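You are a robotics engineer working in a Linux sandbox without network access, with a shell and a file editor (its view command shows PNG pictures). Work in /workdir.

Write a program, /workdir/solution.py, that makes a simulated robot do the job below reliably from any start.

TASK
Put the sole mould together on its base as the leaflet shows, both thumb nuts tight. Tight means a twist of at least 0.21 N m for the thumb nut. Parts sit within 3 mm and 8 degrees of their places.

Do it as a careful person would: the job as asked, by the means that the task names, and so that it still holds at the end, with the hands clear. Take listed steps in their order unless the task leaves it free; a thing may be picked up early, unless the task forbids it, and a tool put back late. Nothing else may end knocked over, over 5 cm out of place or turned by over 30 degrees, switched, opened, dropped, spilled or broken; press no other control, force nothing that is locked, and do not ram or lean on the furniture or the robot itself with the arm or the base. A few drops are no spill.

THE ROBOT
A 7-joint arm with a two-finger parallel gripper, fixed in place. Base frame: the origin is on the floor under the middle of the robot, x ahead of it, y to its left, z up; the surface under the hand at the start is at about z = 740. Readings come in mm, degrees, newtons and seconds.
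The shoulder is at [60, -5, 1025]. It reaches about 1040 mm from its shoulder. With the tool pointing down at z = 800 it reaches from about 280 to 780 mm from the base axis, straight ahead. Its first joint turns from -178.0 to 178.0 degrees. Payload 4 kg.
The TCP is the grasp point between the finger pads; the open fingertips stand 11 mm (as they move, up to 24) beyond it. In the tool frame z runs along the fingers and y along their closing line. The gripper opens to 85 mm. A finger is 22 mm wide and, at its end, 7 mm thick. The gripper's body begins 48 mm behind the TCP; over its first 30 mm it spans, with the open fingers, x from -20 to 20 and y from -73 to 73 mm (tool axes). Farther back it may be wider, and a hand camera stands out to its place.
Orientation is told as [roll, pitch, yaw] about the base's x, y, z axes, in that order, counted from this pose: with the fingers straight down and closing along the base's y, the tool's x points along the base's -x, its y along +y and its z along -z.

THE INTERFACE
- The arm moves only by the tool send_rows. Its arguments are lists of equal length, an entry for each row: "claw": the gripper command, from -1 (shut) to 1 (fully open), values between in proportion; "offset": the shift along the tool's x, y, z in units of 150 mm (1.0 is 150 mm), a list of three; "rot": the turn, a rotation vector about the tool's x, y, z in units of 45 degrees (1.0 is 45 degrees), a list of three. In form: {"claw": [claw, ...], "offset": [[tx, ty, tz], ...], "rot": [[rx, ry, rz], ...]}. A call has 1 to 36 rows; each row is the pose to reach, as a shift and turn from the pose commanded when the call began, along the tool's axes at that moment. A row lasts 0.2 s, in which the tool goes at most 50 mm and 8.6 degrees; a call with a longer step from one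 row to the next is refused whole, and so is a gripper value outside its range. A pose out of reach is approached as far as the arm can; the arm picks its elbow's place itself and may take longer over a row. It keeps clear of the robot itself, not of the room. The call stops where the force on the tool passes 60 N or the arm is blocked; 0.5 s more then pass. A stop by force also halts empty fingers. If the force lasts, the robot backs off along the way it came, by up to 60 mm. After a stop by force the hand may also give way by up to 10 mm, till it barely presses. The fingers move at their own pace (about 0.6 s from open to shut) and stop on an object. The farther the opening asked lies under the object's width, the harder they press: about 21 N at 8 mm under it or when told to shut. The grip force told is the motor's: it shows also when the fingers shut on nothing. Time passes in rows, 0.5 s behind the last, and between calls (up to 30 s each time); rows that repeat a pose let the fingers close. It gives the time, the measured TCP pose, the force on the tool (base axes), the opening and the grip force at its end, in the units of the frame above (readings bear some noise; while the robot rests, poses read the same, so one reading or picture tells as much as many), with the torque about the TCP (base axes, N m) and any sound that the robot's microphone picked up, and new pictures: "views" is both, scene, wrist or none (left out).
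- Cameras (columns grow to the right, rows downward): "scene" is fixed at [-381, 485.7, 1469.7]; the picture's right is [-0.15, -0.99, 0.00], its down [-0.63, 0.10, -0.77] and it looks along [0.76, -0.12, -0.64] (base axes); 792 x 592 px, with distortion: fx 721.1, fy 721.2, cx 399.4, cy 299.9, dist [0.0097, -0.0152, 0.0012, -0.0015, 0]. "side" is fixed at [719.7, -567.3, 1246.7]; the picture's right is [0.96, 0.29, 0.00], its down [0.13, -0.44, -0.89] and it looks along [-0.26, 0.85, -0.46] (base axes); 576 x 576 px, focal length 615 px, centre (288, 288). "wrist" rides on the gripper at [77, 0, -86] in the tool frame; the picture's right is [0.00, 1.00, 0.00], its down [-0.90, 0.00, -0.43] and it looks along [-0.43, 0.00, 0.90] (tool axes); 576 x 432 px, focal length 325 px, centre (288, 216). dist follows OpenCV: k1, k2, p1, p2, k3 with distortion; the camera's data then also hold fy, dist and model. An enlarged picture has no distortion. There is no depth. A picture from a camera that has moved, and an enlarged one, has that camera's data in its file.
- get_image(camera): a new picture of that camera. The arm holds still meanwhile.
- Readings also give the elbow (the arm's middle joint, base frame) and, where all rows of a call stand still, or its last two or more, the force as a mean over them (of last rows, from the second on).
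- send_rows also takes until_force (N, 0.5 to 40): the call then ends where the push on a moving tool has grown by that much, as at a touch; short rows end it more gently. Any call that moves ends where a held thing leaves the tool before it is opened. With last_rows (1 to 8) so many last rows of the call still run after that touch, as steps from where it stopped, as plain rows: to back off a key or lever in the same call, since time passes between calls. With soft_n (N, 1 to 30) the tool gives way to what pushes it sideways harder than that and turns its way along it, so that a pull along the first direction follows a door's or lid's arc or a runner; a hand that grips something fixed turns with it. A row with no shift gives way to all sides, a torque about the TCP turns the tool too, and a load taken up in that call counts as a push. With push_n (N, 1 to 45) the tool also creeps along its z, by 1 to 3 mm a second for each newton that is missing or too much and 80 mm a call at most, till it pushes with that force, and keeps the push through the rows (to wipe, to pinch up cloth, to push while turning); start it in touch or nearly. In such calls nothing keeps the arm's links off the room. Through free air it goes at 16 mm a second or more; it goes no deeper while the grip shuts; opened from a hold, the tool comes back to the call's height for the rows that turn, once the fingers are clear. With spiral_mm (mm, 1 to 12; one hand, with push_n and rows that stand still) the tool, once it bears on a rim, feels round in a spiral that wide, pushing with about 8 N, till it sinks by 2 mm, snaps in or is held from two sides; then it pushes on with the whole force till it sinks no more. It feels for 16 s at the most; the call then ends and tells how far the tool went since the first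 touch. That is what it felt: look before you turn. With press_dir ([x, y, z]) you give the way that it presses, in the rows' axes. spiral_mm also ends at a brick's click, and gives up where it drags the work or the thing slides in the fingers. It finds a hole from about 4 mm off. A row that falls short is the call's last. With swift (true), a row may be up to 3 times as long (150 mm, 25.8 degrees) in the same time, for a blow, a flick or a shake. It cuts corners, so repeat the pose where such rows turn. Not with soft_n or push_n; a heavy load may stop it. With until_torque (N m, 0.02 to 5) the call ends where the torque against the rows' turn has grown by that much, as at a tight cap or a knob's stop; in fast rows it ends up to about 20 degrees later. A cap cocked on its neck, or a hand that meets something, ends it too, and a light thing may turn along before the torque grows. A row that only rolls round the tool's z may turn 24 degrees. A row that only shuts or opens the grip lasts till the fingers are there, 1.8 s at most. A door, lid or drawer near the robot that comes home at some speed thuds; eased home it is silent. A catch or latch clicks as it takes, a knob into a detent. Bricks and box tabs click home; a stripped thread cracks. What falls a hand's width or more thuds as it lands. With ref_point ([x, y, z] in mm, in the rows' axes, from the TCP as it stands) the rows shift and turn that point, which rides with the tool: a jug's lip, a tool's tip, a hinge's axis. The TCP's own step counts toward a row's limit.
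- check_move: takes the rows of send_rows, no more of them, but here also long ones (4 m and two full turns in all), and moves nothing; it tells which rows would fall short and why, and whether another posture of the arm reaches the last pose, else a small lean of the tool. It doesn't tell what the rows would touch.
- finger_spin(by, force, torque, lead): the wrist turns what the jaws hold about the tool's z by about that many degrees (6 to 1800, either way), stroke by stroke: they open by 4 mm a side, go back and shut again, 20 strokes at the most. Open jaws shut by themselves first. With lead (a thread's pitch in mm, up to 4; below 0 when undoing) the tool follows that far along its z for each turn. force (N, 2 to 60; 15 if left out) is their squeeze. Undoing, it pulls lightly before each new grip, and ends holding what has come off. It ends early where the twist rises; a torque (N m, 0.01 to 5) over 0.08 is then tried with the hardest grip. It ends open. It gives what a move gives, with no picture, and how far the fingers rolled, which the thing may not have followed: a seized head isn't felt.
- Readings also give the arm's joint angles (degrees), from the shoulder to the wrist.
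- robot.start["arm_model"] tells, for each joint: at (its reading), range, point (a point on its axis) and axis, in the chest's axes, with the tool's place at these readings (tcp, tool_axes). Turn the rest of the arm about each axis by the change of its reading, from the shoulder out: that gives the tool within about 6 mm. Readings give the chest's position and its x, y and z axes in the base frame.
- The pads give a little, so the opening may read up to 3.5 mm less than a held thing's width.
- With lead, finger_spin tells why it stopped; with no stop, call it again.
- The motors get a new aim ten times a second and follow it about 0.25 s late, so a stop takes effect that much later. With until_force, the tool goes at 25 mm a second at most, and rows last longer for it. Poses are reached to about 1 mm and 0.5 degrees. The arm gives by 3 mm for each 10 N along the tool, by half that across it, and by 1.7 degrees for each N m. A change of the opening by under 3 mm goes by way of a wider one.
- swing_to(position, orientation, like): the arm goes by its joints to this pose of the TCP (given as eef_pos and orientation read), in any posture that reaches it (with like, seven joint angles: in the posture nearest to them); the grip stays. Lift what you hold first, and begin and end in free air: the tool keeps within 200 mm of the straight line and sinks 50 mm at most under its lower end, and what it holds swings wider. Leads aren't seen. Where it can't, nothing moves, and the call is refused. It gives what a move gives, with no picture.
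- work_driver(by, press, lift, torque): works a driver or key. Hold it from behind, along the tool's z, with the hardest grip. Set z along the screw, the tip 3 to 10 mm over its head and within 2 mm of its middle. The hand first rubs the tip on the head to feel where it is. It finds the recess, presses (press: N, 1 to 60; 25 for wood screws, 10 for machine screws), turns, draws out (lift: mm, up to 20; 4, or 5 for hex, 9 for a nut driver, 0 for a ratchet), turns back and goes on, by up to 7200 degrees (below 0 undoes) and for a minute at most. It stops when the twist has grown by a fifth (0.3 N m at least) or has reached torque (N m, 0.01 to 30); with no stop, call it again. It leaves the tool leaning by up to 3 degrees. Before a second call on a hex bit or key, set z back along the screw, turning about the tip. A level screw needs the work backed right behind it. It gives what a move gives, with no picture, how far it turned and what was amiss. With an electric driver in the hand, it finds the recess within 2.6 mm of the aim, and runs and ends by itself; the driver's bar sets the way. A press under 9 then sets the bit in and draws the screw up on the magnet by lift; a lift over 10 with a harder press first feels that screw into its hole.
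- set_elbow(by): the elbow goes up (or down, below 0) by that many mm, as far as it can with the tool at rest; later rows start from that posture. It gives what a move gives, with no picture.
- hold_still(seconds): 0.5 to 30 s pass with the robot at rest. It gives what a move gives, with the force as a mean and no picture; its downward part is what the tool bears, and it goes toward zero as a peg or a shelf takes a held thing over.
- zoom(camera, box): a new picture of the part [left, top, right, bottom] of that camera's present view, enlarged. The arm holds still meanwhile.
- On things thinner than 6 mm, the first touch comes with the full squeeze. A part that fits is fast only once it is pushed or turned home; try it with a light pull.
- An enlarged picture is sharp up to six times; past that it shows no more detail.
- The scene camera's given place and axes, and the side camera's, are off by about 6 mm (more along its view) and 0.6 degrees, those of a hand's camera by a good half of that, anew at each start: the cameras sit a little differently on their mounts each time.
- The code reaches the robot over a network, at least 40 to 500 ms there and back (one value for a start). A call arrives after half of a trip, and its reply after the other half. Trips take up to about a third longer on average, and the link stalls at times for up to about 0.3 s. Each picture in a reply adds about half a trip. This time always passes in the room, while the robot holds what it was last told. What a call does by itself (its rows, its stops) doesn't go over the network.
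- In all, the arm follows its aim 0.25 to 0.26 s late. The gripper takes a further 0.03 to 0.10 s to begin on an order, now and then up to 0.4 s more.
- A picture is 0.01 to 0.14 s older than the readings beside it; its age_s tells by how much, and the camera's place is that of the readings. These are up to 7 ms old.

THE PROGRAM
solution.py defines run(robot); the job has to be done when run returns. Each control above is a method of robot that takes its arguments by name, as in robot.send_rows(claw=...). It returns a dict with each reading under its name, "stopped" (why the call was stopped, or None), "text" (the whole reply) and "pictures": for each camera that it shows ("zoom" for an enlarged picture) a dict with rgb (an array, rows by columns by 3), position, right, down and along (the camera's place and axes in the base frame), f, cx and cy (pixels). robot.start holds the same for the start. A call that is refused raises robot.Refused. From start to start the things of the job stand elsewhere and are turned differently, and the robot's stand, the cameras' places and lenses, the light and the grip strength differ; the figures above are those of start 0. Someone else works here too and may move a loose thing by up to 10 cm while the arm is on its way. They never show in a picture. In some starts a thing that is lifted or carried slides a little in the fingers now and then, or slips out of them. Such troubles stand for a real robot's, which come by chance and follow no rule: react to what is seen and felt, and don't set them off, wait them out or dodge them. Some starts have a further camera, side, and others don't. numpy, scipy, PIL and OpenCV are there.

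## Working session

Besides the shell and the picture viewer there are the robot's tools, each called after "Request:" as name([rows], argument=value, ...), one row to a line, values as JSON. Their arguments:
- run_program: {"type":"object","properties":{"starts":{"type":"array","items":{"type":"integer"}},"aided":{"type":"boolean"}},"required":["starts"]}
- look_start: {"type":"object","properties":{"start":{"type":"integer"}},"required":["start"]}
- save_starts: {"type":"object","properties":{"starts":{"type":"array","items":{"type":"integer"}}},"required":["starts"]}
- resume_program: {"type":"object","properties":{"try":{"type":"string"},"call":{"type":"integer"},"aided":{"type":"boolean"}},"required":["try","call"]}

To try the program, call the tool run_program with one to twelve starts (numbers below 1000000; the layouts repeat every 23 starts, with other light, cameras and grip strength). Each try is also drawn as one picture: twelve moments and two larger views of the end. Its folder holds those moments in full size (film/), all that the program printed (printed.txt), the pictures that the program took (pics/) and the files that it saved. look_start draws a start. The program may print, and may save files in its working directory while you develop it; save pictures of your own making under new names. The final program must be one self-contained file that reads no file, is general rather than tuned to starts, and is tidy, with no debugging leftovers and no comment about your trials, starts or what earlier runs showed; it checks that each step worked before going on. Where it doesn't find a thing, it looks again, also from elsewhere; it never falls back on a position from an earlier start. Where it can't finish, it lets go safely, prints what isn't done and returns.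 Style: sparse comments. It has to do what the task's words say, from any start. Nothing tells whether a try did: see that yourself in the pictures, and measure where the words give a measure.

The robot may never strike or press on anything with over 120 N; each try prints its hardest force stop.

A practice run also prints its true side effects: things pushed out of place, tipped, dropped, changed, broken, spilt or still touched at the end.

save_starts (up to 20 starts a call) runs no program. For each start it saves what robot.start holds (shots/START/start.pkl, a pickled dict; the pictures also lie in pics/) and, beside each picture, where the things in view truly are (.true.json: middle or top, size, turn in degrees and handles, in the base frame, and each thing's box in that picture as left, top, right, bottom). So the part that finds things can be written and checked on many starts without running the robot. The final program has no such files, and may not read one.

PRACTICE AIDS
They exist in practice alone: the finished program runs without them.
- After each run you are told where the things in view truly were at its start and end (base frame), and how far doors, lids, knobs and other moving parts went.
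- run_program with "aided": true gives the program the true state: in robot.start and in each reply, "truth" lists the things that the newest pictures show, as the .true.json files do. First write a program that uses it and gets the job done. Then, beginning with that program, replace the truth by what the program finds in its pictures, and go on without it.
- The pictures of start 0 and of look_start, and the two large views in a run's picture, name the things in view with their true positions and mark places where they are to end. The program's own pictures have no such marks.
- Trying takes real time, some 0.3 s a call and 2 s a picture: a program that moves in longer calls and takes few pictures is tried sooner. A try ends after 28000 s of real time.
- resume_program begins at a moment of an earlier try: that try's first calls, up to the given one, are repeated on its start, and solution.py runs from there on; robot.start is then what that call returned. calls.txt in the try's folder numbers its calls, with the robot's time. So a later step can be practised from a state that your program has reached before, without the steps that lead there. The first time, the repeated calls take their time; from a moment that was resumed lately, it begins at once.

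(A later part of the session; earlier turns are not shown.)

```bash
cd /workdir/dev; wc -l *.py; cat mk.sh; cat a_base.py b_arm.py
```

```text
    80 a_base.py
   181 b_arm.py
   168 c_shapes.py
   298 d_vision.py
    65 dbg.py
    24 e1.py
    34 e2.py
   236 e2_fallen.py
    31 e3.py
    28 e4.py
    17 e5.py
    17 e6.py
    28 e7.py
    32 e8.py
    12 e9.py
   137 e_plan.py
    11 ed.py
   439 f_job.py
    14 m1.py
    12 m2.py
    30 m3.py
     3 st.py
     1 state.py
    66 x0.py
  1964 total
#!/bin/bash
cd /workdir/dev; cat a_base.py b_arm.py c_shapes.py d_vision.py e_plan.py e2_fallen.py f_job.py "$@" > ../solution.py; python3 -c "exec(open('/workdir/solution.py').read())"
"""Assembles the sole mould as its leaflet shows. Units: mm, degrees, newtons; poses are 4 x 4 matrices."""
from functools import lru_cache
from itertools import product

import cv2
import numpy as np
from scipy.optimize import least_squares
from scipy.spatial import cKDTree
from scipy.spatial.transform import Rotation

UP = np.array([0.0, 0.0, 1.0])
DOWN = np.diag([-1.0, 1.0, -1.0, 1.0])


class Trouble(Exception):
    """A step that has failed and may be tried again."""


class Stuck(Exception):
    """A step that can't be done."""


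# ---------------------------------------------------------------- geometry

def shift(x=0.0, y=0.0, z=0.0):
    T = np.eye(4)
    T[:3, 3] = x, y, z
    return T


def turn(x=0.0, y=0.0, z=0.0):
    T = np.eye(4)
    T[:3, :3] = cv2.Rodrigues(np.radians([x, y, z]).astype(float))[0]
    return T


def screw(v):
    return shift(*v[:3]) @ turn(*v[3:6])


def unscrew(T):
    return np.r_[T[:3, 3], Rotation.from_matrix(T[:3, :3]).as_rotvec(degrees=True)]


def inv(T):
    return np.linalg.inv(T)


def apply(T, points):
    return np.asarray(points, float) @ T[:3, :3].T + T[:3, 3]


def raised(T, dz):
    return shift(z=dz) @ T


def flat(x, y, z, yaw):
    return shift(x, y, z) @ turn(z=yaw)


def heading(T):
    return np.degrees(np.arctan2(T[1, 0] - T[0, 1], T[0, 0] + T[1, 1]))


def slant(T):
    return np.degrees(np.arccos(np.clip(T[2, 2], -1, 1)))


def wrap(angle):
    return (angle + 180) % 360 - 180


def norm(v):
    return np.linalg.norm(v, axis=-1)


def apart(A, B):
    return norm(A[:2, 3] - B[:2, 3])


# ---------------------------------------------------------------- arm

SHOULDER = np.array([60.0, 0.0, 1025.0])
UPPER_ARM, FOREARM, HAND = 420.8, 314.4, 309.5


def azimuth(p):
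    return np.degrees(np.arctan2(p[1] - SHOULDER[1], p[0] - SHOULDER[0]))


def radius(p):
    return norm(np.asarray(p)[..., :2] - SHOULDER[:2])


def polar(r, angle, z):
    return np.array([SHOULDER[0] + r * np.cos(np.radians(angle)), SHOULDER[1] + r * np.sin(np.radians(angle)), z])


def tool_pose(p, roll, tilt=0.0):
    """Roll 0 has the camera on the far side; a positive tilt swings the fingers toward the camera's side."""
    return flat(*p, azimuth(p) + 180 + roll) @ DOWN @ turn(y=tilt)


def roll_of(T):
    return wrap(heading(T @ DOWN) - azimuth(T[:3, 3]) - 180)


def tip_reach(width):
    return np.sqrt(57.0 ** 2 - (width / 2 - 5.7) ** 2) - 32.7


def posture(T):
    """The wrist's distance from the shoulder and the joint angles with the elbow on top."""
    w = T[:3, 3] - HAND * T[:3, 2] - SHOULDER
    span = norm(w)
    elbow = np.arccos(np.clip((span ** 2 - UPPER_ARM ** 2 - FOREARM ** 2) / (2 * UPPER_ARM * FOREARM), -1, 1))
    base = np.arctan2(w[1], w[0])
    lift = np.arctan2(np.hypot(w[0], w[1]), w[2]) - np.arctan2(FOREARM * np.sin(elbow), UPPER_ARM + FOREARM * np.cos(elbow))
    M = (turn(z=np.degrees(base)) @ turn(y=np.degrees(lift + elbow)))[:3, :3].T @ T[:3, :3] * [-1, -1, 1]
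    wrist = -np.arctan2(M[1, 2], M[0, 2]), np.arccos(np.clip(M[2, 2], -1, 1)), -np.arctan2(M[2, 1], -M[2, 0])
    return span, np.degrees([base, lift, 0, elbow, *wrist])


def strain(T):
    """0 for an easy pose, 1 at the edge of the arm's range, more beyond it."""
    span, joints = posture(T)
    wrist = T[:3, 3] - HAND * T[:3, 2]
    body = min((40 - wrist[0]) / 40, (345 - abs(wrist[1])) / 40)
    return max(0, body, (span - 690) / 34, (300 - span) / 35, (joints[5] - 100) / 13, (abs(joints[6]) - 110) / 50,
               (abs(roll_of(T)) - 110) / 50, (abs(joints[4]) - 45) / 40, (18 - joints[5]) / 14)


def within_reach(T):
    """The pose, drawn in till the arm can take it."""
    wrist = T[:3, 3] - HAND * T[:3, 2] - SHOULDER
    return shift(*wrist[:2] * min(0, np.sqrt(728 ** 2 - wrist[2] ** 2) / norm(wrist[:2]) - 1)) @ T


def ease(poses):
    """The poses after the first, with a short last step, which ends more precisely."""
    back = unscrew(inv(poses[-1]) @ poses[-2])
    return [*poses[1:-1], poses[-1] @ screw(back * 0.5 / max(norm(back[:3]), 2)), poses[-1]]


class Arm:
    def __init__(self, robot):
        self.robot = robot
        self.opening, self.load = 85.0, 0.0
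        self.bias = np.zeros(3)
        self.read(robot.start)
        self.aim = self.pose.copy()
        self.doubt = np.array([0.1, 0.005])
        last = robot.start['joint angles'][6]
        self.roll = last + wrap(roll_of(self.pose) - last)

    def read(self, reply):
        self.reply = reply
        self.pose = np.eye(4)
        self.pose[:3, :3] = Rotation.from_euler('xyz', reply['orientation'], degrees=True).as_matrix()
        self.pose = shift(*reply['eef_pos'] + self.bias) @ self.pose @ DOWN
        self.width = reply['gripper_width']
        self.force = np.array(reply['contact_force'])
        return reply

    def follow(self, poses, opening=None, **options):
        """Runs through the poses; tells whether the tool was stopped on the way."""
        if opening is not None:
            self.opening = float(np.clip(opening, 0, 85))
        while poses:
            steps = [unscrew(inv(self.aim) @ T) for T in poses[:36]]
            count = next((i for i, s in enumerate(steps) if i and norm(s[3:]) > 165), len(steps))
            steps = np.array(steps[:count])
            self.read(self.robot.send_rows(claw=[self.opening / 42.5 - 1] * count, offset=(steps[:, :3] / 150).tolist(),
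                                           rot=(steps[:, 3:] / 45).tolist(), views='none', **options))
            for T in poses[:count]:
                self.roll += wrap(roll_of(T) - self.roll)
            goal, poses = poses[count - 1], poses[count:]
            way = goal[:3, 3] - self.aim[:3, 3]
            self.aim = goal
            if self.width < self.load - 5:
                self.load = 0.0
                self.resync()
                raise Trouble('the part slipped out of the fingers')
            if 'as far along as the tool got' in (self.reply['stopped'] or '') and norm(way) > 0:
                self.aim = shift(*way * (way @ (self.pose[:3, 3] - goal[:3, 3])) / (way @ way)) @ goal
                self.doubt[0] += 0.1
                return True
            error = unscrew(inv(goal) @ self.pose)
            if self.reply['stopped'] or 'out of reach' in self.reply['text'] or norm(error[:3]) > 12 or norm(error[3:]) > 6:
                self.resync()
                return True
            if norm(way) > 0 and not options:
                self.doubt += [0.01 + (norm(way) / 600) ** 2, 0.0003]
                self.blend(0.25 + (min(norm(way), 100) / 150) ** 2)
        return False

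    def blend(self, variance):
        """Readings scatter round the commanded pose, which is not told: keep a running estimate of it."""
        error, scatter = unscrew(inv(self.aim) @ self.pose), np.array([variance, 0.05])
        self.doubt = np.maximum(self.doubt, norm(error.reshape(2, 3)) ** 2 / 3 - 2.5 * scatter)
        gain = self.doubt / (self.doubt + scatter)
        self.aim = self.aim @ screw(np.repeat(gain, 3) * error)
        self.doubt *= 1 - gain

    def agree_with(self, tool):
        """Takes over the tool's place as the hand's camera tells it."""
        change = tool[:3, 3] - self.pose[:3, 3]
        self.bias += change
        self.pose, self.aim = shift(*change) @ self.pose, shift(*change) @ self.aim

    def resync(self):
        self.aim, self.doubt = self.pose.copy(), np.array([1.0, 0.1])
        self.roll += wrap(roll_of(self.pose) - self.roll)

    def line(self, goal, step=30.0, opening=None, **options):
        v = unscrew(inv(self.aim) @ goal)
        n = int(max(norm(v[:3]) / step, norm(v[3:]) / 7.5)) + 1
        return self.follow(ease([self.aim] + [self.aim @ screw(v * k / n) for k in range(1, n + 1)]), opening, **options)

    def grip(self, opening):
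        self.load = 0.0
        self.follow([self.aim] * 2, opening)

    def route(self, goals, step):
        """Poses along straight legs that keep off the shoulder, the tool rolling the way that its last joint allows."""
        def numbers(T, roll):
            return np.r_[T[:3, 3], roll, unscrew(turn(z=-heading(T @ DOWN)) @ T @ DOWN)[3:]]

        def pose(v, nearest):
            p = polar(max(radius(v[:3]), nearest), azimuth(v), v[2])
            return within_reach(flat(*p, azimuth(p) + v[3] + 180) @ turn(*v[4:]) @ DOWN)

        poses, a = [], numbers(self.aim, self.roll + wrap(roll_of(self.aim) - self.roll))
        for goal in goals:
            b = numbers(goal, roll_of(goal))
            for n in range(1, 200):
                leg = [pose(v, min(radius(a), radius(b), 420)) for v in np.linspace(a, b, n + 1)]
                moves = (unscrew(inv(A) @ B) for A, B in zip(leg, leg[1:]))
                if abs(b[3] - a[3]) < 30 * n and all(norm(m[:3]) < step and norm(m[3:]) < 7.5 for m in moves):
                    break
            poses, a = poses + leg[1:], b
        return ease([self.aim] + poses)

    def lift_elbow(self):
        joints = posture(self.pose)[1]
        sag = SHOULDER[2] + UPPER_ARM * np.cos(np.radians(joints[1])) - self.reply['elbow'][2]
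        if sag > 25:
            self.read(self.robot.set_elbow(by=float(min(sag, 200))))

    def contorted(self):
        joints = self.reply['joint angles']
        return abs(joints[2]) > 70 or abs(joints[4]) > 100 or joints[5] < -25

    def swing(self, T):
        """Goes to the pose by the joints, into the posture with the elbow on top and the wrist bent down."""
        angles = Rotation.from_matrix((T @ DOWN)[:3, :3]).as_euler('xyz', degrees=True)
        self.read(self.robot.swing_to(position=T[:3, 3].tolist(), orientation=angles.tolist(), like=posture(T)[1].tolist()))
        self.roll = roll_of(self.pose)
        self.resync()
```

```bash
cd /workdir/dev; cat f_job.py
```

```text
# ---------------------------------------------------------------- the job

ANY_HEIGHT = LEVEL + [0, 0, 6, 0, 0, 0]
SEARCH_ORDER = (RACK, LID, RED, BLUE, WAIST, BALL, HEEL, TOE, NUT, BUSH, CORE, PLUG, PIN, WASHER)
CARRY_HEIGHT = 84
THREAD, PITCH, TIGHT, FIRM = 6.5, 1.25, 0.25, 0.31
ASIDE = [np.zeros(2)] * 2 + [*disc(0.8)[::8], *disc(1.6)[3::6], *disc(2.5)[::4]]


class Job:
    def __init__(self, robot):
        self.robot, self.arm = robot, Arm(robot)
        self.mount, self.light, self.table = np.eye(4), None, 740.0
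        self.things, self.held, self.tight = [], None, set()
        self.ground = np.zeros((441, 421), np.uint8)

    # ------------------------------------------------------------ moving and looking

    def hanging(self, T):
        """How far the fingers, or what they hold, reach under the TCP."""
        points = [[0, 0, 26]]
        if self.arm.load:
            points += [p for prism in self.held.shape.prisms for z in (prism.low, prism.high)
                       for p in apply(self.held.place, lifted(prism.outline, z))]
        return T[2, 3] - apply(T, points)[:, 2].min()

    def clear(self, T):
        """The pose, raised till it clears all that is on the table."""
        return raised(T, max(0, self.table + CARRY_HEIGHT + self.hanging(T) - T[2, 3]))

    def move(self, goal, opening=None):
        arm = self.arm
        for _ in range(3):
            if arm.contorted():
                arm.follow(arm.route([within_reach(raised(self.clear(arm.aim), 100))], 24))
                arm.swing(raised(self.clear(tool_pose(polar(480, azimuth(arm.aim[:3, 3]), self.table), 0)), 130))
            stops = [self.clear(T) for T in (arm.aim, goal) if self.clear(T)[2, 3] > T[2, 3] + 1]
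            short = arm.follow(arm.route([*stops, goal], 24 if arm.load else 42), opening)
            if arm.reply['stopped']:
                raise Trouble('the arm was stopped on its way')
            arm.lift_elbow()
            if not short:
                break

    def look(self):
        reply = self.robot.get_image(camera='wrist')
        view = View(reply['pictures']['wrist'], self.arm.width, self.mount, self.light)
        self.light = view.light
        self.arm.agree_with(view.tool)
        return view

    def look_from(self, T):
        self.move(self.clear(T))
        if not self.arm.load and self.arm.opening < 85:
            self.arm.grip(85)
        return self.look()

    def sweep(self, height=230):
        """Pictures of the whole table, to both sides till it ends."""
        views, start = [], azimuth(self.robot.start['eef_pos'])
        for way in (1, -1):
            for k in range(way < 0, 6):
                angle, rings = np.clip(start + 30 * way * k, -100, 100), [(400, 25), (620, 33)]
                pair = [self.look_from(tool_pose(polar(r, angle, self.table + height), 0, tilt))
                        for r, tilt in rings[::1 - k % 2 * 2]]
                views += pair
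                ahead = np.array([polar(r, angle + way * a, self.table) for r in range(300, 850, 20) for a in (20, 25)])
                if way * angle == 100 or max(sample(view.colour('table'), view.project(ahead)).mean() for view in pair) < 0.04:
                    break
        return views

    def look_round(self, place):
        return [self.look_from(vantage(place, 270, roll, tilt)) for roll, tilt in ((-70, 0), (0, 16), (70, 0))]

    # ------------------------------------------------------------ keeping stock

    def survey(self):
        for height in (230, 190, 270):
            views = self.sweep(height)
            try:
                self.find_base(views)
                return self.take_stock(views)
            except Trouble as trouble:
                print(f'Looking again: {trouble}.')
        raise Trouble('the base was not found')

    def find_base(self, views):
        fits = [fit for view in views for fit in find(view, BASE, self.table, ANY_HEIGHT)]
        if not fits:
            raise Trouble('the base is not in sight')
        pose, close = max(fits, key=lambda f: f.quality * f.seen).pose, []
        for roll, tilt in ((-105, 0), (-35, 25), (35, 0), (105, 20), (0, 12)):
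            view = self.look_from(vantage(apply(pose, [0, 0, PLATE]), 250, roll, tilt))
            for fit in find(view, BASE, pose[2, 3], ANY_HEIGHT, pose[:3, 3], 130)[:1]:
                close.append(Fit(view, BASE, fit.pose, [9, 9, 9, 2, 2, 2], span=2))
                pose = flat(*fit.pose[:2, 3], self.table, heading(fit.pose))
        close = [fit for fit in close if apart(fit.pose, pose) < 25]
        if len(close) < 3:
            raise Trouble('the base is not seen clearly')
        mount, pose, miss = calibrate(close)
        if miss > 0.7:
            raise Trouble('the views of the base disagree')
        self.mount, self.table, self.base = mount, pose[2, 3], Thing(BASE, pose)
        self.things = [self.base]
        views += [fit.view for fit in close]
        for view in views:
            view.remount(self.mount)

    def of(self, shape, loose=True):
        return [t for t in self.things if t.shape is shape and not (loose and t.host)]

    def missing(self, shape):
        wanted = max(1, sum(step[0] is shape for step in STEPS))
        return wanted > len(self.of(shape, False)) + bool(self.arm.load and self.held.shape is shape)

    def taken(self, pose):
        """Whether a known thing lies there."""
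        return any(cv2.pointPolygonTest(t.shape.face.outline.astype(np.float32), apply(inv(t.pose), pose[:3, 3])[:2].tolist(), True) > -3
                   for t in self.things if t.shape is not RACK or pose[2, 3] < self.table + 2)

    def floor(self, shape, pose):
        """The height under which a part in a hole is out of sight."""
        return self.table + 20 if shape is PIN and pose[2, 3] > self.table + 2 else 0

    def take_stock(self, views):
        """Adds the parts that are still missing, and what is seen of the table."""
        for shape in SEARCH_ORDER:
            for rack in self.of(RACK):
                for T in (rack.pose @ shift(*slot) for slot in RACKED.get(shape, ())):
                    if self.missing(shape) and not self.taken(T) and any(
                            find(view, shape, T[2, 3], near=T[:3, 3], within=4, floor=self.floor(shape, T)) for view in views):
                        self.things.append(Thing(shape, T))
            fits = []
            for view in views:
                if self.missing(shape):
                    fits += find(view, shape, self.table)
                    for fit in fits:
                        if fit.quality * fit.seen > 0.85 and self.missing(shape) and not self.taken(fit.pose):
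                            self.things.append(Thing(shape, fit.pose))
            for fit in sorted(fits, key=lambda f: -f.quality * f.seen):
                if self.missing(shape) and not self.taken(fit.pose):
                    self.things.append(Thing(shape, fit.pose))
        for view in views:
            _, uv = plan_view(view, GROUND_LOW, GROUND_LOW + GROUND_CELL * (np.array(self.ground.shape[::-1]) - 1), GROUND_CELL, self.table)
            self.ground |= sample(view.colour('table'), uv) > 0.7
        for thing in self.things:
            outline = (footprint(thing.shape.face, thing.pose)[0] - GROUND_LOW) / GROUND_CELL
            cv2.fillPoly(self.ground, [np.round(outline).astype(np.int32)], 1)
        solid = cv2.morphologyEx(self.ground, cv2.MORPH_CLOSE, np.ones((9, 9)))
        self.off_table = cv2.distanceTransform(1 - solid, cv2.DIST_L2, 3) * GROUND_CELL
        self.note('stock')

    def review(self, views):
        """Forgets the loose things that the views show to be gone, and looks for all that is missing."""
        for thing in [t for t in self.things if not t.host and t is not self.base]:
            fits = [Fit(view, thing.shape, thing.pose, floor=self.floor(thing.shape, thing.pose)) for view in views]
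            fits = [fit for fit in fits if fit.seen > 0.7 and norm(fit.pose[:3, 3] - fit.view.eye) < 400]
            if fits and not any(fit.quality > 0.5 and fit.looks_right() for fit in fits):
                self.things.remove(thing)
        self.take_stock(views)

    def search(self, shape):
        """Looks for a part, first round the hand and then all over the table."""
        self.review(self.look_round(np.r_[self.arm.pose[:2, 3], self.table]))
        for height in (190, 240):
            if not self.of(shape):
                self.review(self.sweep(height))
        if not self.of(shape):
            raise Stuck(f'the {shape.name} was not found')

    def relief(self, pose, without=None):
        return Relief([t for t in self.things if t is not without], pose[:3, 3], self.table, self.off_table)

    def spot(self, thing, view, within):
        """Looks for a loose thing round its last place and takes over what is seen."""
        pose, others = thing.pose, [t for t in self.of(thing.shape) if t is not thing]
        fits = find(view, thing.shape, pose[2, 3], near=pose[:3, 3], within=within, floor=self.floor(thing.shape, pose))
        fits = [fit for fit in fits if all(apart(fit.pose, t.pose) > 10 for t in others)]
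        if fits:
            thing.place = min((fits[0].pose @ spin for spin in headings(thing.shape)), key=lambda T: abs(heading(inv(pose) @ T)))
        return bool(fits)

    def screen(self, view, thing):
        """The pixels in which the fingers, their load or other parts of the mould hide the thing."""
        bodies = [t for t in self.things if t.host and t is not thing]
        if self.arm.load:
            bodies.append(Thing(self.held.shape, view.tool @ self.held.place))
        return view.hidden(bodies, thing.pose[2, 3] + thing.shape.face.high)

    def track(self, thing, view, least=0.06):
        """Renews the pose of the base or of a part on it; tells whether the view shows it well enough for that."""
        fit = Fit(view, thing.shape, thing.pose, hidden=self.screen(view, thing), span=2 if thing.host else 3)
        self.note('track', fit, thing)
        if fit.quality < 0.6 or fit.seen < least:
            return False
        change = unscrew(inv(thing.pose) @ fit.pose)
        trust = 1 if norm(change[:2]) > 2 else np.clip(2.5 * fit.seen, 0.4, 0.9)
        thing.place = thing.place @ screw(trust * change)
        return True

    def track_base(self, view):
        """Makes sure of the base's pose, from other sides if need be; tells whether this view did."""
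        if self.track(self.base, view):
            return True
        for roll, x, y in ((0, 0, 80), (0, 0, -80), (-60, 0, 0), (60, 0, 0)):
            T = self.clear(flat(*view.tool[:3, 3], 0) @ turn(z=roll) @ shift(*-view.tool[:3, 3]) @ view.tool @ shift(x, y))
            if strain(T) < 1 and self.track(self.base, self.look_from(T)):
                return False
        raise Trouble('the base is not where it was')

    # ------------------------------------------------------------ handling

    def take(self, thing, seat):
        """Grips the thing so that it can go to the seat; tells whether there was such a grip."""
        arm, shape = self.arm, thing.shape
        for _ in range(3):
            before = thing.pose
            plan = Plan(shape, before, self.relief(before), seat, self.relief(seat, thing))
            direct = plan.cost < 10
            if not direct:
                plan = Plan(shape, before, self.relief(before))
            self.note('plan', plan, direct)
            if plan.cost > BARRED:
                raise Trouble(f'the {shape.name} is out of reach')
            view = self.look_from(raised(plan.pick(before), 110 if shape.reach > 50 else 75))
            if not self.spot(thing, view, 8) and not (before[2, 3] < self.table + 2 and self.spot(thing, view, 130)):
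                self.things.remove(thing)
                raise Trouble(f'the {shape.name} is not where it was')
            self.note('seen', view, thing, before)
            if apart(before, thing.pose) < 8 and (not shape.turns or abs(heading(inv(before) @ thing.pose)) < 8):
                break
        pick = plan.pick(thing.pose)
        arm.line(raised(pick, 40), opening=plan.opening)
        if arm.line(pick, step=3, until_force=5) and arm.pose[2, 3] > pick[2, 3] + 3:
            raise Trouble(f'the fingers met something beside the {shape.name}')
        arm.grip(0)
        self.note('grip', pick)
        if not -4.5 < arm.width - plan.width < 5:
            arm.grip(plan.opening)
            raise Trouble(f'the fingers missed the {shape.name}')
        self.things.remove(thing)
        self.held = Thing(shape, inv(arm.pose) @ thing.pose @ plan.spin)
        arm.load = arm.width
        return direct

    def see_held(self, view):
        """Renews the held part's place in the fingers, in which it may have slid or swung."""
        shape, hold, slack = self.held.shape, self.held.place, [2, 2, 0.7, 1.5, 1.5, 3]
        best = Fit(view, shape, view.tool @ hold, slack)
        self.note('held', best, hold)
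        pads, merit = shift(z=tip_reach(self.arm.width) - 6), best.support + 0.1
        for x, z, angle in product((0, -4, 4), (0, 2.5, 5, 8), (0, -6, 6, -13, 13)):
            doubt = 0.01 * (abs(x) + z) + 0.005 * abs(angle)
            if merit < 1 - doubt:
                fit = Fit(view, shape, view.tool @ shift(x, 0, z) @ pads @ turn(y=angle) @ inv(pads) @ hold, slack)
                if fit.support - doubt > merit:
                    best, merit = fit, fit.support - doubt
                    self.note('slid', best, hold)
        self.held.place = inv(view.tool) @ best.pose

    def lower(self, goal, touches):
        """Lowers the held part by light touches, each a little aside of the last; gives how far it stays over the goal."""
        arm, entry = self.arm, self.held.shape.entry
        self.move(raised(goal, max(self.clear(goal)[2, 3], arm.aim[2, 3]) - goal[2, 3]))
        for height in (entry + 10, entry + 5):
            arm.line(raised(goal, height), step=10)
        centre, lowest, misses = np.zeros(2), entry, 0
        while misses < touches:
            aside = centre + ASIDE[misses]
            arm.line(shift(*aside, -3) @ goal, step=1.1, until_force=3.5)
            height = arm.pose[2, 3] - goal[2, 3]
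            self.note('down', goal, aside)
            if height < 2:
                break
            centre, lowest, misses = (aside, height, 1) if height < lowest - 2.5 else (centre, lowest, misses + 1)
            if misses < touches:
                arm.follow([raised(arm.aim, 2.5), shift(*centre + ASIDE[misses], height + 2.5) @ goal], until_force=20)
        return height

    def let_go(self, gap):
        arm = self.arm
        arm.line(raised(arm.aim, max(0, arm.pose[2, 3] - arm.aim[2, 3] - 0.5)))
        arm.grip(arm.load + gap + 1)
        arm.line(raised(arm.aim, 70))

    def set_down(self, seat=None):
        """Puts the held part on a free place of the table, so that it can go on to the seat from there."""
        arm, shape, hold = self.arm, self.held.shape, self.held.place
        places = [polar(r, a, self.table) for r in range(440, 660, 35) for a in range(-100, 101, 4)]
        places = [p for p in places if self.relief(shift(*p)).room(shape.reach + 35)]
        options = []
        for p in sorted(places, key=lambda p: norm(p - arm.pose[:3, 3]) + 0.3 * abs(radius(p) - 540))[:12:3]:
            relief = self.relief(shift(*p))
            for yaw in range(0, 360 // shape.turns, 30) if shape.turns else (0,):
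                cost, pose, gap = drop_off(shape, flat(*p, yaw), hold, arm.load, relief)
                if cost < BARRED and seat is not None:
                    cost += Plan(shape, pose, relief, seat, self.relief(seat)).cost
                options.append((cost, pose, gap))
            if min(option[0] for option in options) < 5:
                break
        if not options:
            raise Stuck(f'there is no room for the {shape.name}')
        cost, pose, gap = min(options, key=lambda option: option[0])
        self.note('setdown', cost, unscrew(pose))
        self.see_held(self.look_from(pose @ inv(hold)))
        goal = pose @ inv(self.held.place)
        self.move(self.clear(goal))
        arm.line(raised(goal, -5), step=5, until_force=5)
        self.let_go(gap)
        self.things.append(Thing(shape, pose))

    def put_in(self, shape, host, offset):
        """Brings a part to its seat on the host and leaves it there."""
        arm = self.arm
        if not self.of(shape):
            self.search(shape)
        thing = min(self.of(shape), key=lambda t: radius(t.pose[:3, 3]))
        if not self.take(thing, host.pose @ offset):
            self.set_down(host.pose @ offset)
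            if not self.take(self.things[-1], host.pose @ offset):
                raise Trouble(f'no grip takes the {shape.name} to its seat')
        for touches in (8, 16, 28):
            cost, seat, gap = drop_off(shape, host.pose @ offset, self.held.place, arm.load, self.relief(host.pose))
            place = inv(host.pose) @ seat
            view = self.look_from(seat @ inv(self.held.place))
            self.see_held(view)
            if not self.track_base(view):
                view = self.look_from(host.pose @ place @ inv(self.held.place))
                self.see_held(view)
            if host is not self.base:
                self.track(host, view)
            if self.lower(host.pose @ place @ inv(self.held.place), touches) < min(2 + touches / 8, shape.entry - 3):
                break
        else:
            raise Trouble(f'the {shape.name} does not go in')
        self.let_go(gap)
        thing = Thing(shape, place, host)
        self.things.append(thing)
        self.confirm(thing)
        return thing

    def confirm(self, thing):
        """Checks by sight that a part has stayed in its seat."""
        place = thing.pose[:3, 3]
        for T in (self.arm.aim, vantage(place, 190, -60, 8), vantage(place, 190, 60, 8)):
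            view = self.look_from(T)
            self.track(self.base, view)
            height = 4 if thing.shape is NUT else 0.7
            fit = Fit(view, thing.shape, thing.pose, [1, 1, height, 1, 1, 1], self.screen(view, thing), floor=self.table + PLATE)
            self.note('placed', fit, thing)
            if fit.quality > 0.5 and apart(fit.pose, thing.pose) < 2.5:
                return
        raise Stuck(f'the {thing.shape.name} is not in its seat')

    def tighten(self, nut, travel=np.inf):
        """Runs the nut down stroke by stroke, by that far or else till the twist shows that it is tight."""
        arm, centre = self.arm, shift(*nut.pose[:3, 3])
        cost, angle, grip = stroke(centre, self.relief(centre))
        self.note('stroke', cost, angle, slant(grip @ DOWN), roll_of(centre @ grip))
        if cost > BARRED:
            raise Stuck('a thumb nut is out of reach')
        self.move(self.clear(centre @ grip), 46)
        arm.line(raised(centre @ grip, 3), step=5, until_force=8)
        heights, twists, bearing = [], [], nut in self.tight
        for _ in range(int(10 * 360 / angle)):
            fit = Fit(self.look(), NUT, centre, [0.3, 0.3, 3, 0.01, 0.01, 1])
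            self.note('nut', fit, nut)
            if fit.quality > 0.5:
                heights.append(fit.pose[2, 3])
                centre = shift(*centre[:2, 3], heights[-1])
                nut.place = raised(nut.place, heights[-1] - nut.pose[2, 3])
                if heights[0] - heights[-1] > travel:
                    break
            arm.line(centre @ grip)
            arm.grip(0)
            if not 23 < arm.width < 31:
                arm.grip(46)
                raise Trouble('the fingers missed the thumb nut')
            if bearing:
                twists.append(self.twist(centre, grip, min(angle, 52)))
                bearing = twists[-1] > 0.13
            else:
                arc = [centre @ shift(z=-PITCH * a / 360) @ turn(z=-a) @ grip for a in np.arange(7.5, angle + 1, 7.5)]
                bearing = arm.follow(arc, until_torque=0.14)
                self.note('turned', arc[-1], arm.reply['wrist_torque'], arm.reply['joint angles'][2::2])
            arm.grip(46)
            if twists and max(twists) > max(TIGHT, FIRM - 0.01 * len(twists)):
                self.tight.add(nut)
                break
            turned = (20 - heading(arm.aim @ inv(centre @ grip))) % 360 - 20
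            back = np.linspace(turned, 0, int(abs(turned) / 22) + 2)[1:]
            arm.follow([centre @ turn(z=-a) @ grip for a in (*back, 0)], swift=True)
            arm.lift_elbow()
        else:
            raise Trouble('the thumb nut does not come tight')
        arm.line(raised(arm.aim, 70))

    def twist(self, centre, grip, angle):
        """Turns a nut that bears in small steps; gives the greatest twist that it has held at rest."""
        twists = [0.0]
        for turned in np.arange(3, angle, 3):
            self.arm.follow([centre @ turn(z=-turned) @ grip], until_force=40)
            twists.append(self.arm.reply['wrist_torque'][2])
            if twists[-1] > FIRM:
                break
        self.note('twists', twists, self.arm.width, self.arm.reply['grip_force'], self.arm.force)
        return max(twists)

    def recover(self):
        arm = self.arm
        self.move(self.clear(arm.aim))
        if arm.load:
            self.set_down()
        self.review(self.look_round(np.r_[arm.pose[:2, 3], self.table]))

    def insist(self, step, *arguments):
        for _ in range(7):
            try:
                return step(*arguments)
            except Trouble as trouble:
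                print(f'Trying again: {trouble}.')
                self.recover()
        raise Stuck('a step has failed time and again')

    def assemble(self):
        for shape, host, offset in STEPS:
            self.note('step', shape)
            thing = self.insist(self.put_in, shape, self.of(host, False)[0], raised(offset, THREAD * (shape is NUT)))
            if shape is NUT and self.of(NUT):
                # One nut alone would lever the lid up: it stops short of its washer till the other one bears.
                self.insist(self.tighten, thing, THREAD - 1)
        second, first = thing, next(t for t in self.of(NUT, False) if t is not thing)
        for nut in (second, first, second):
            self.insist(self.tighten, nut)

    def note(self, *args):
        pass
```

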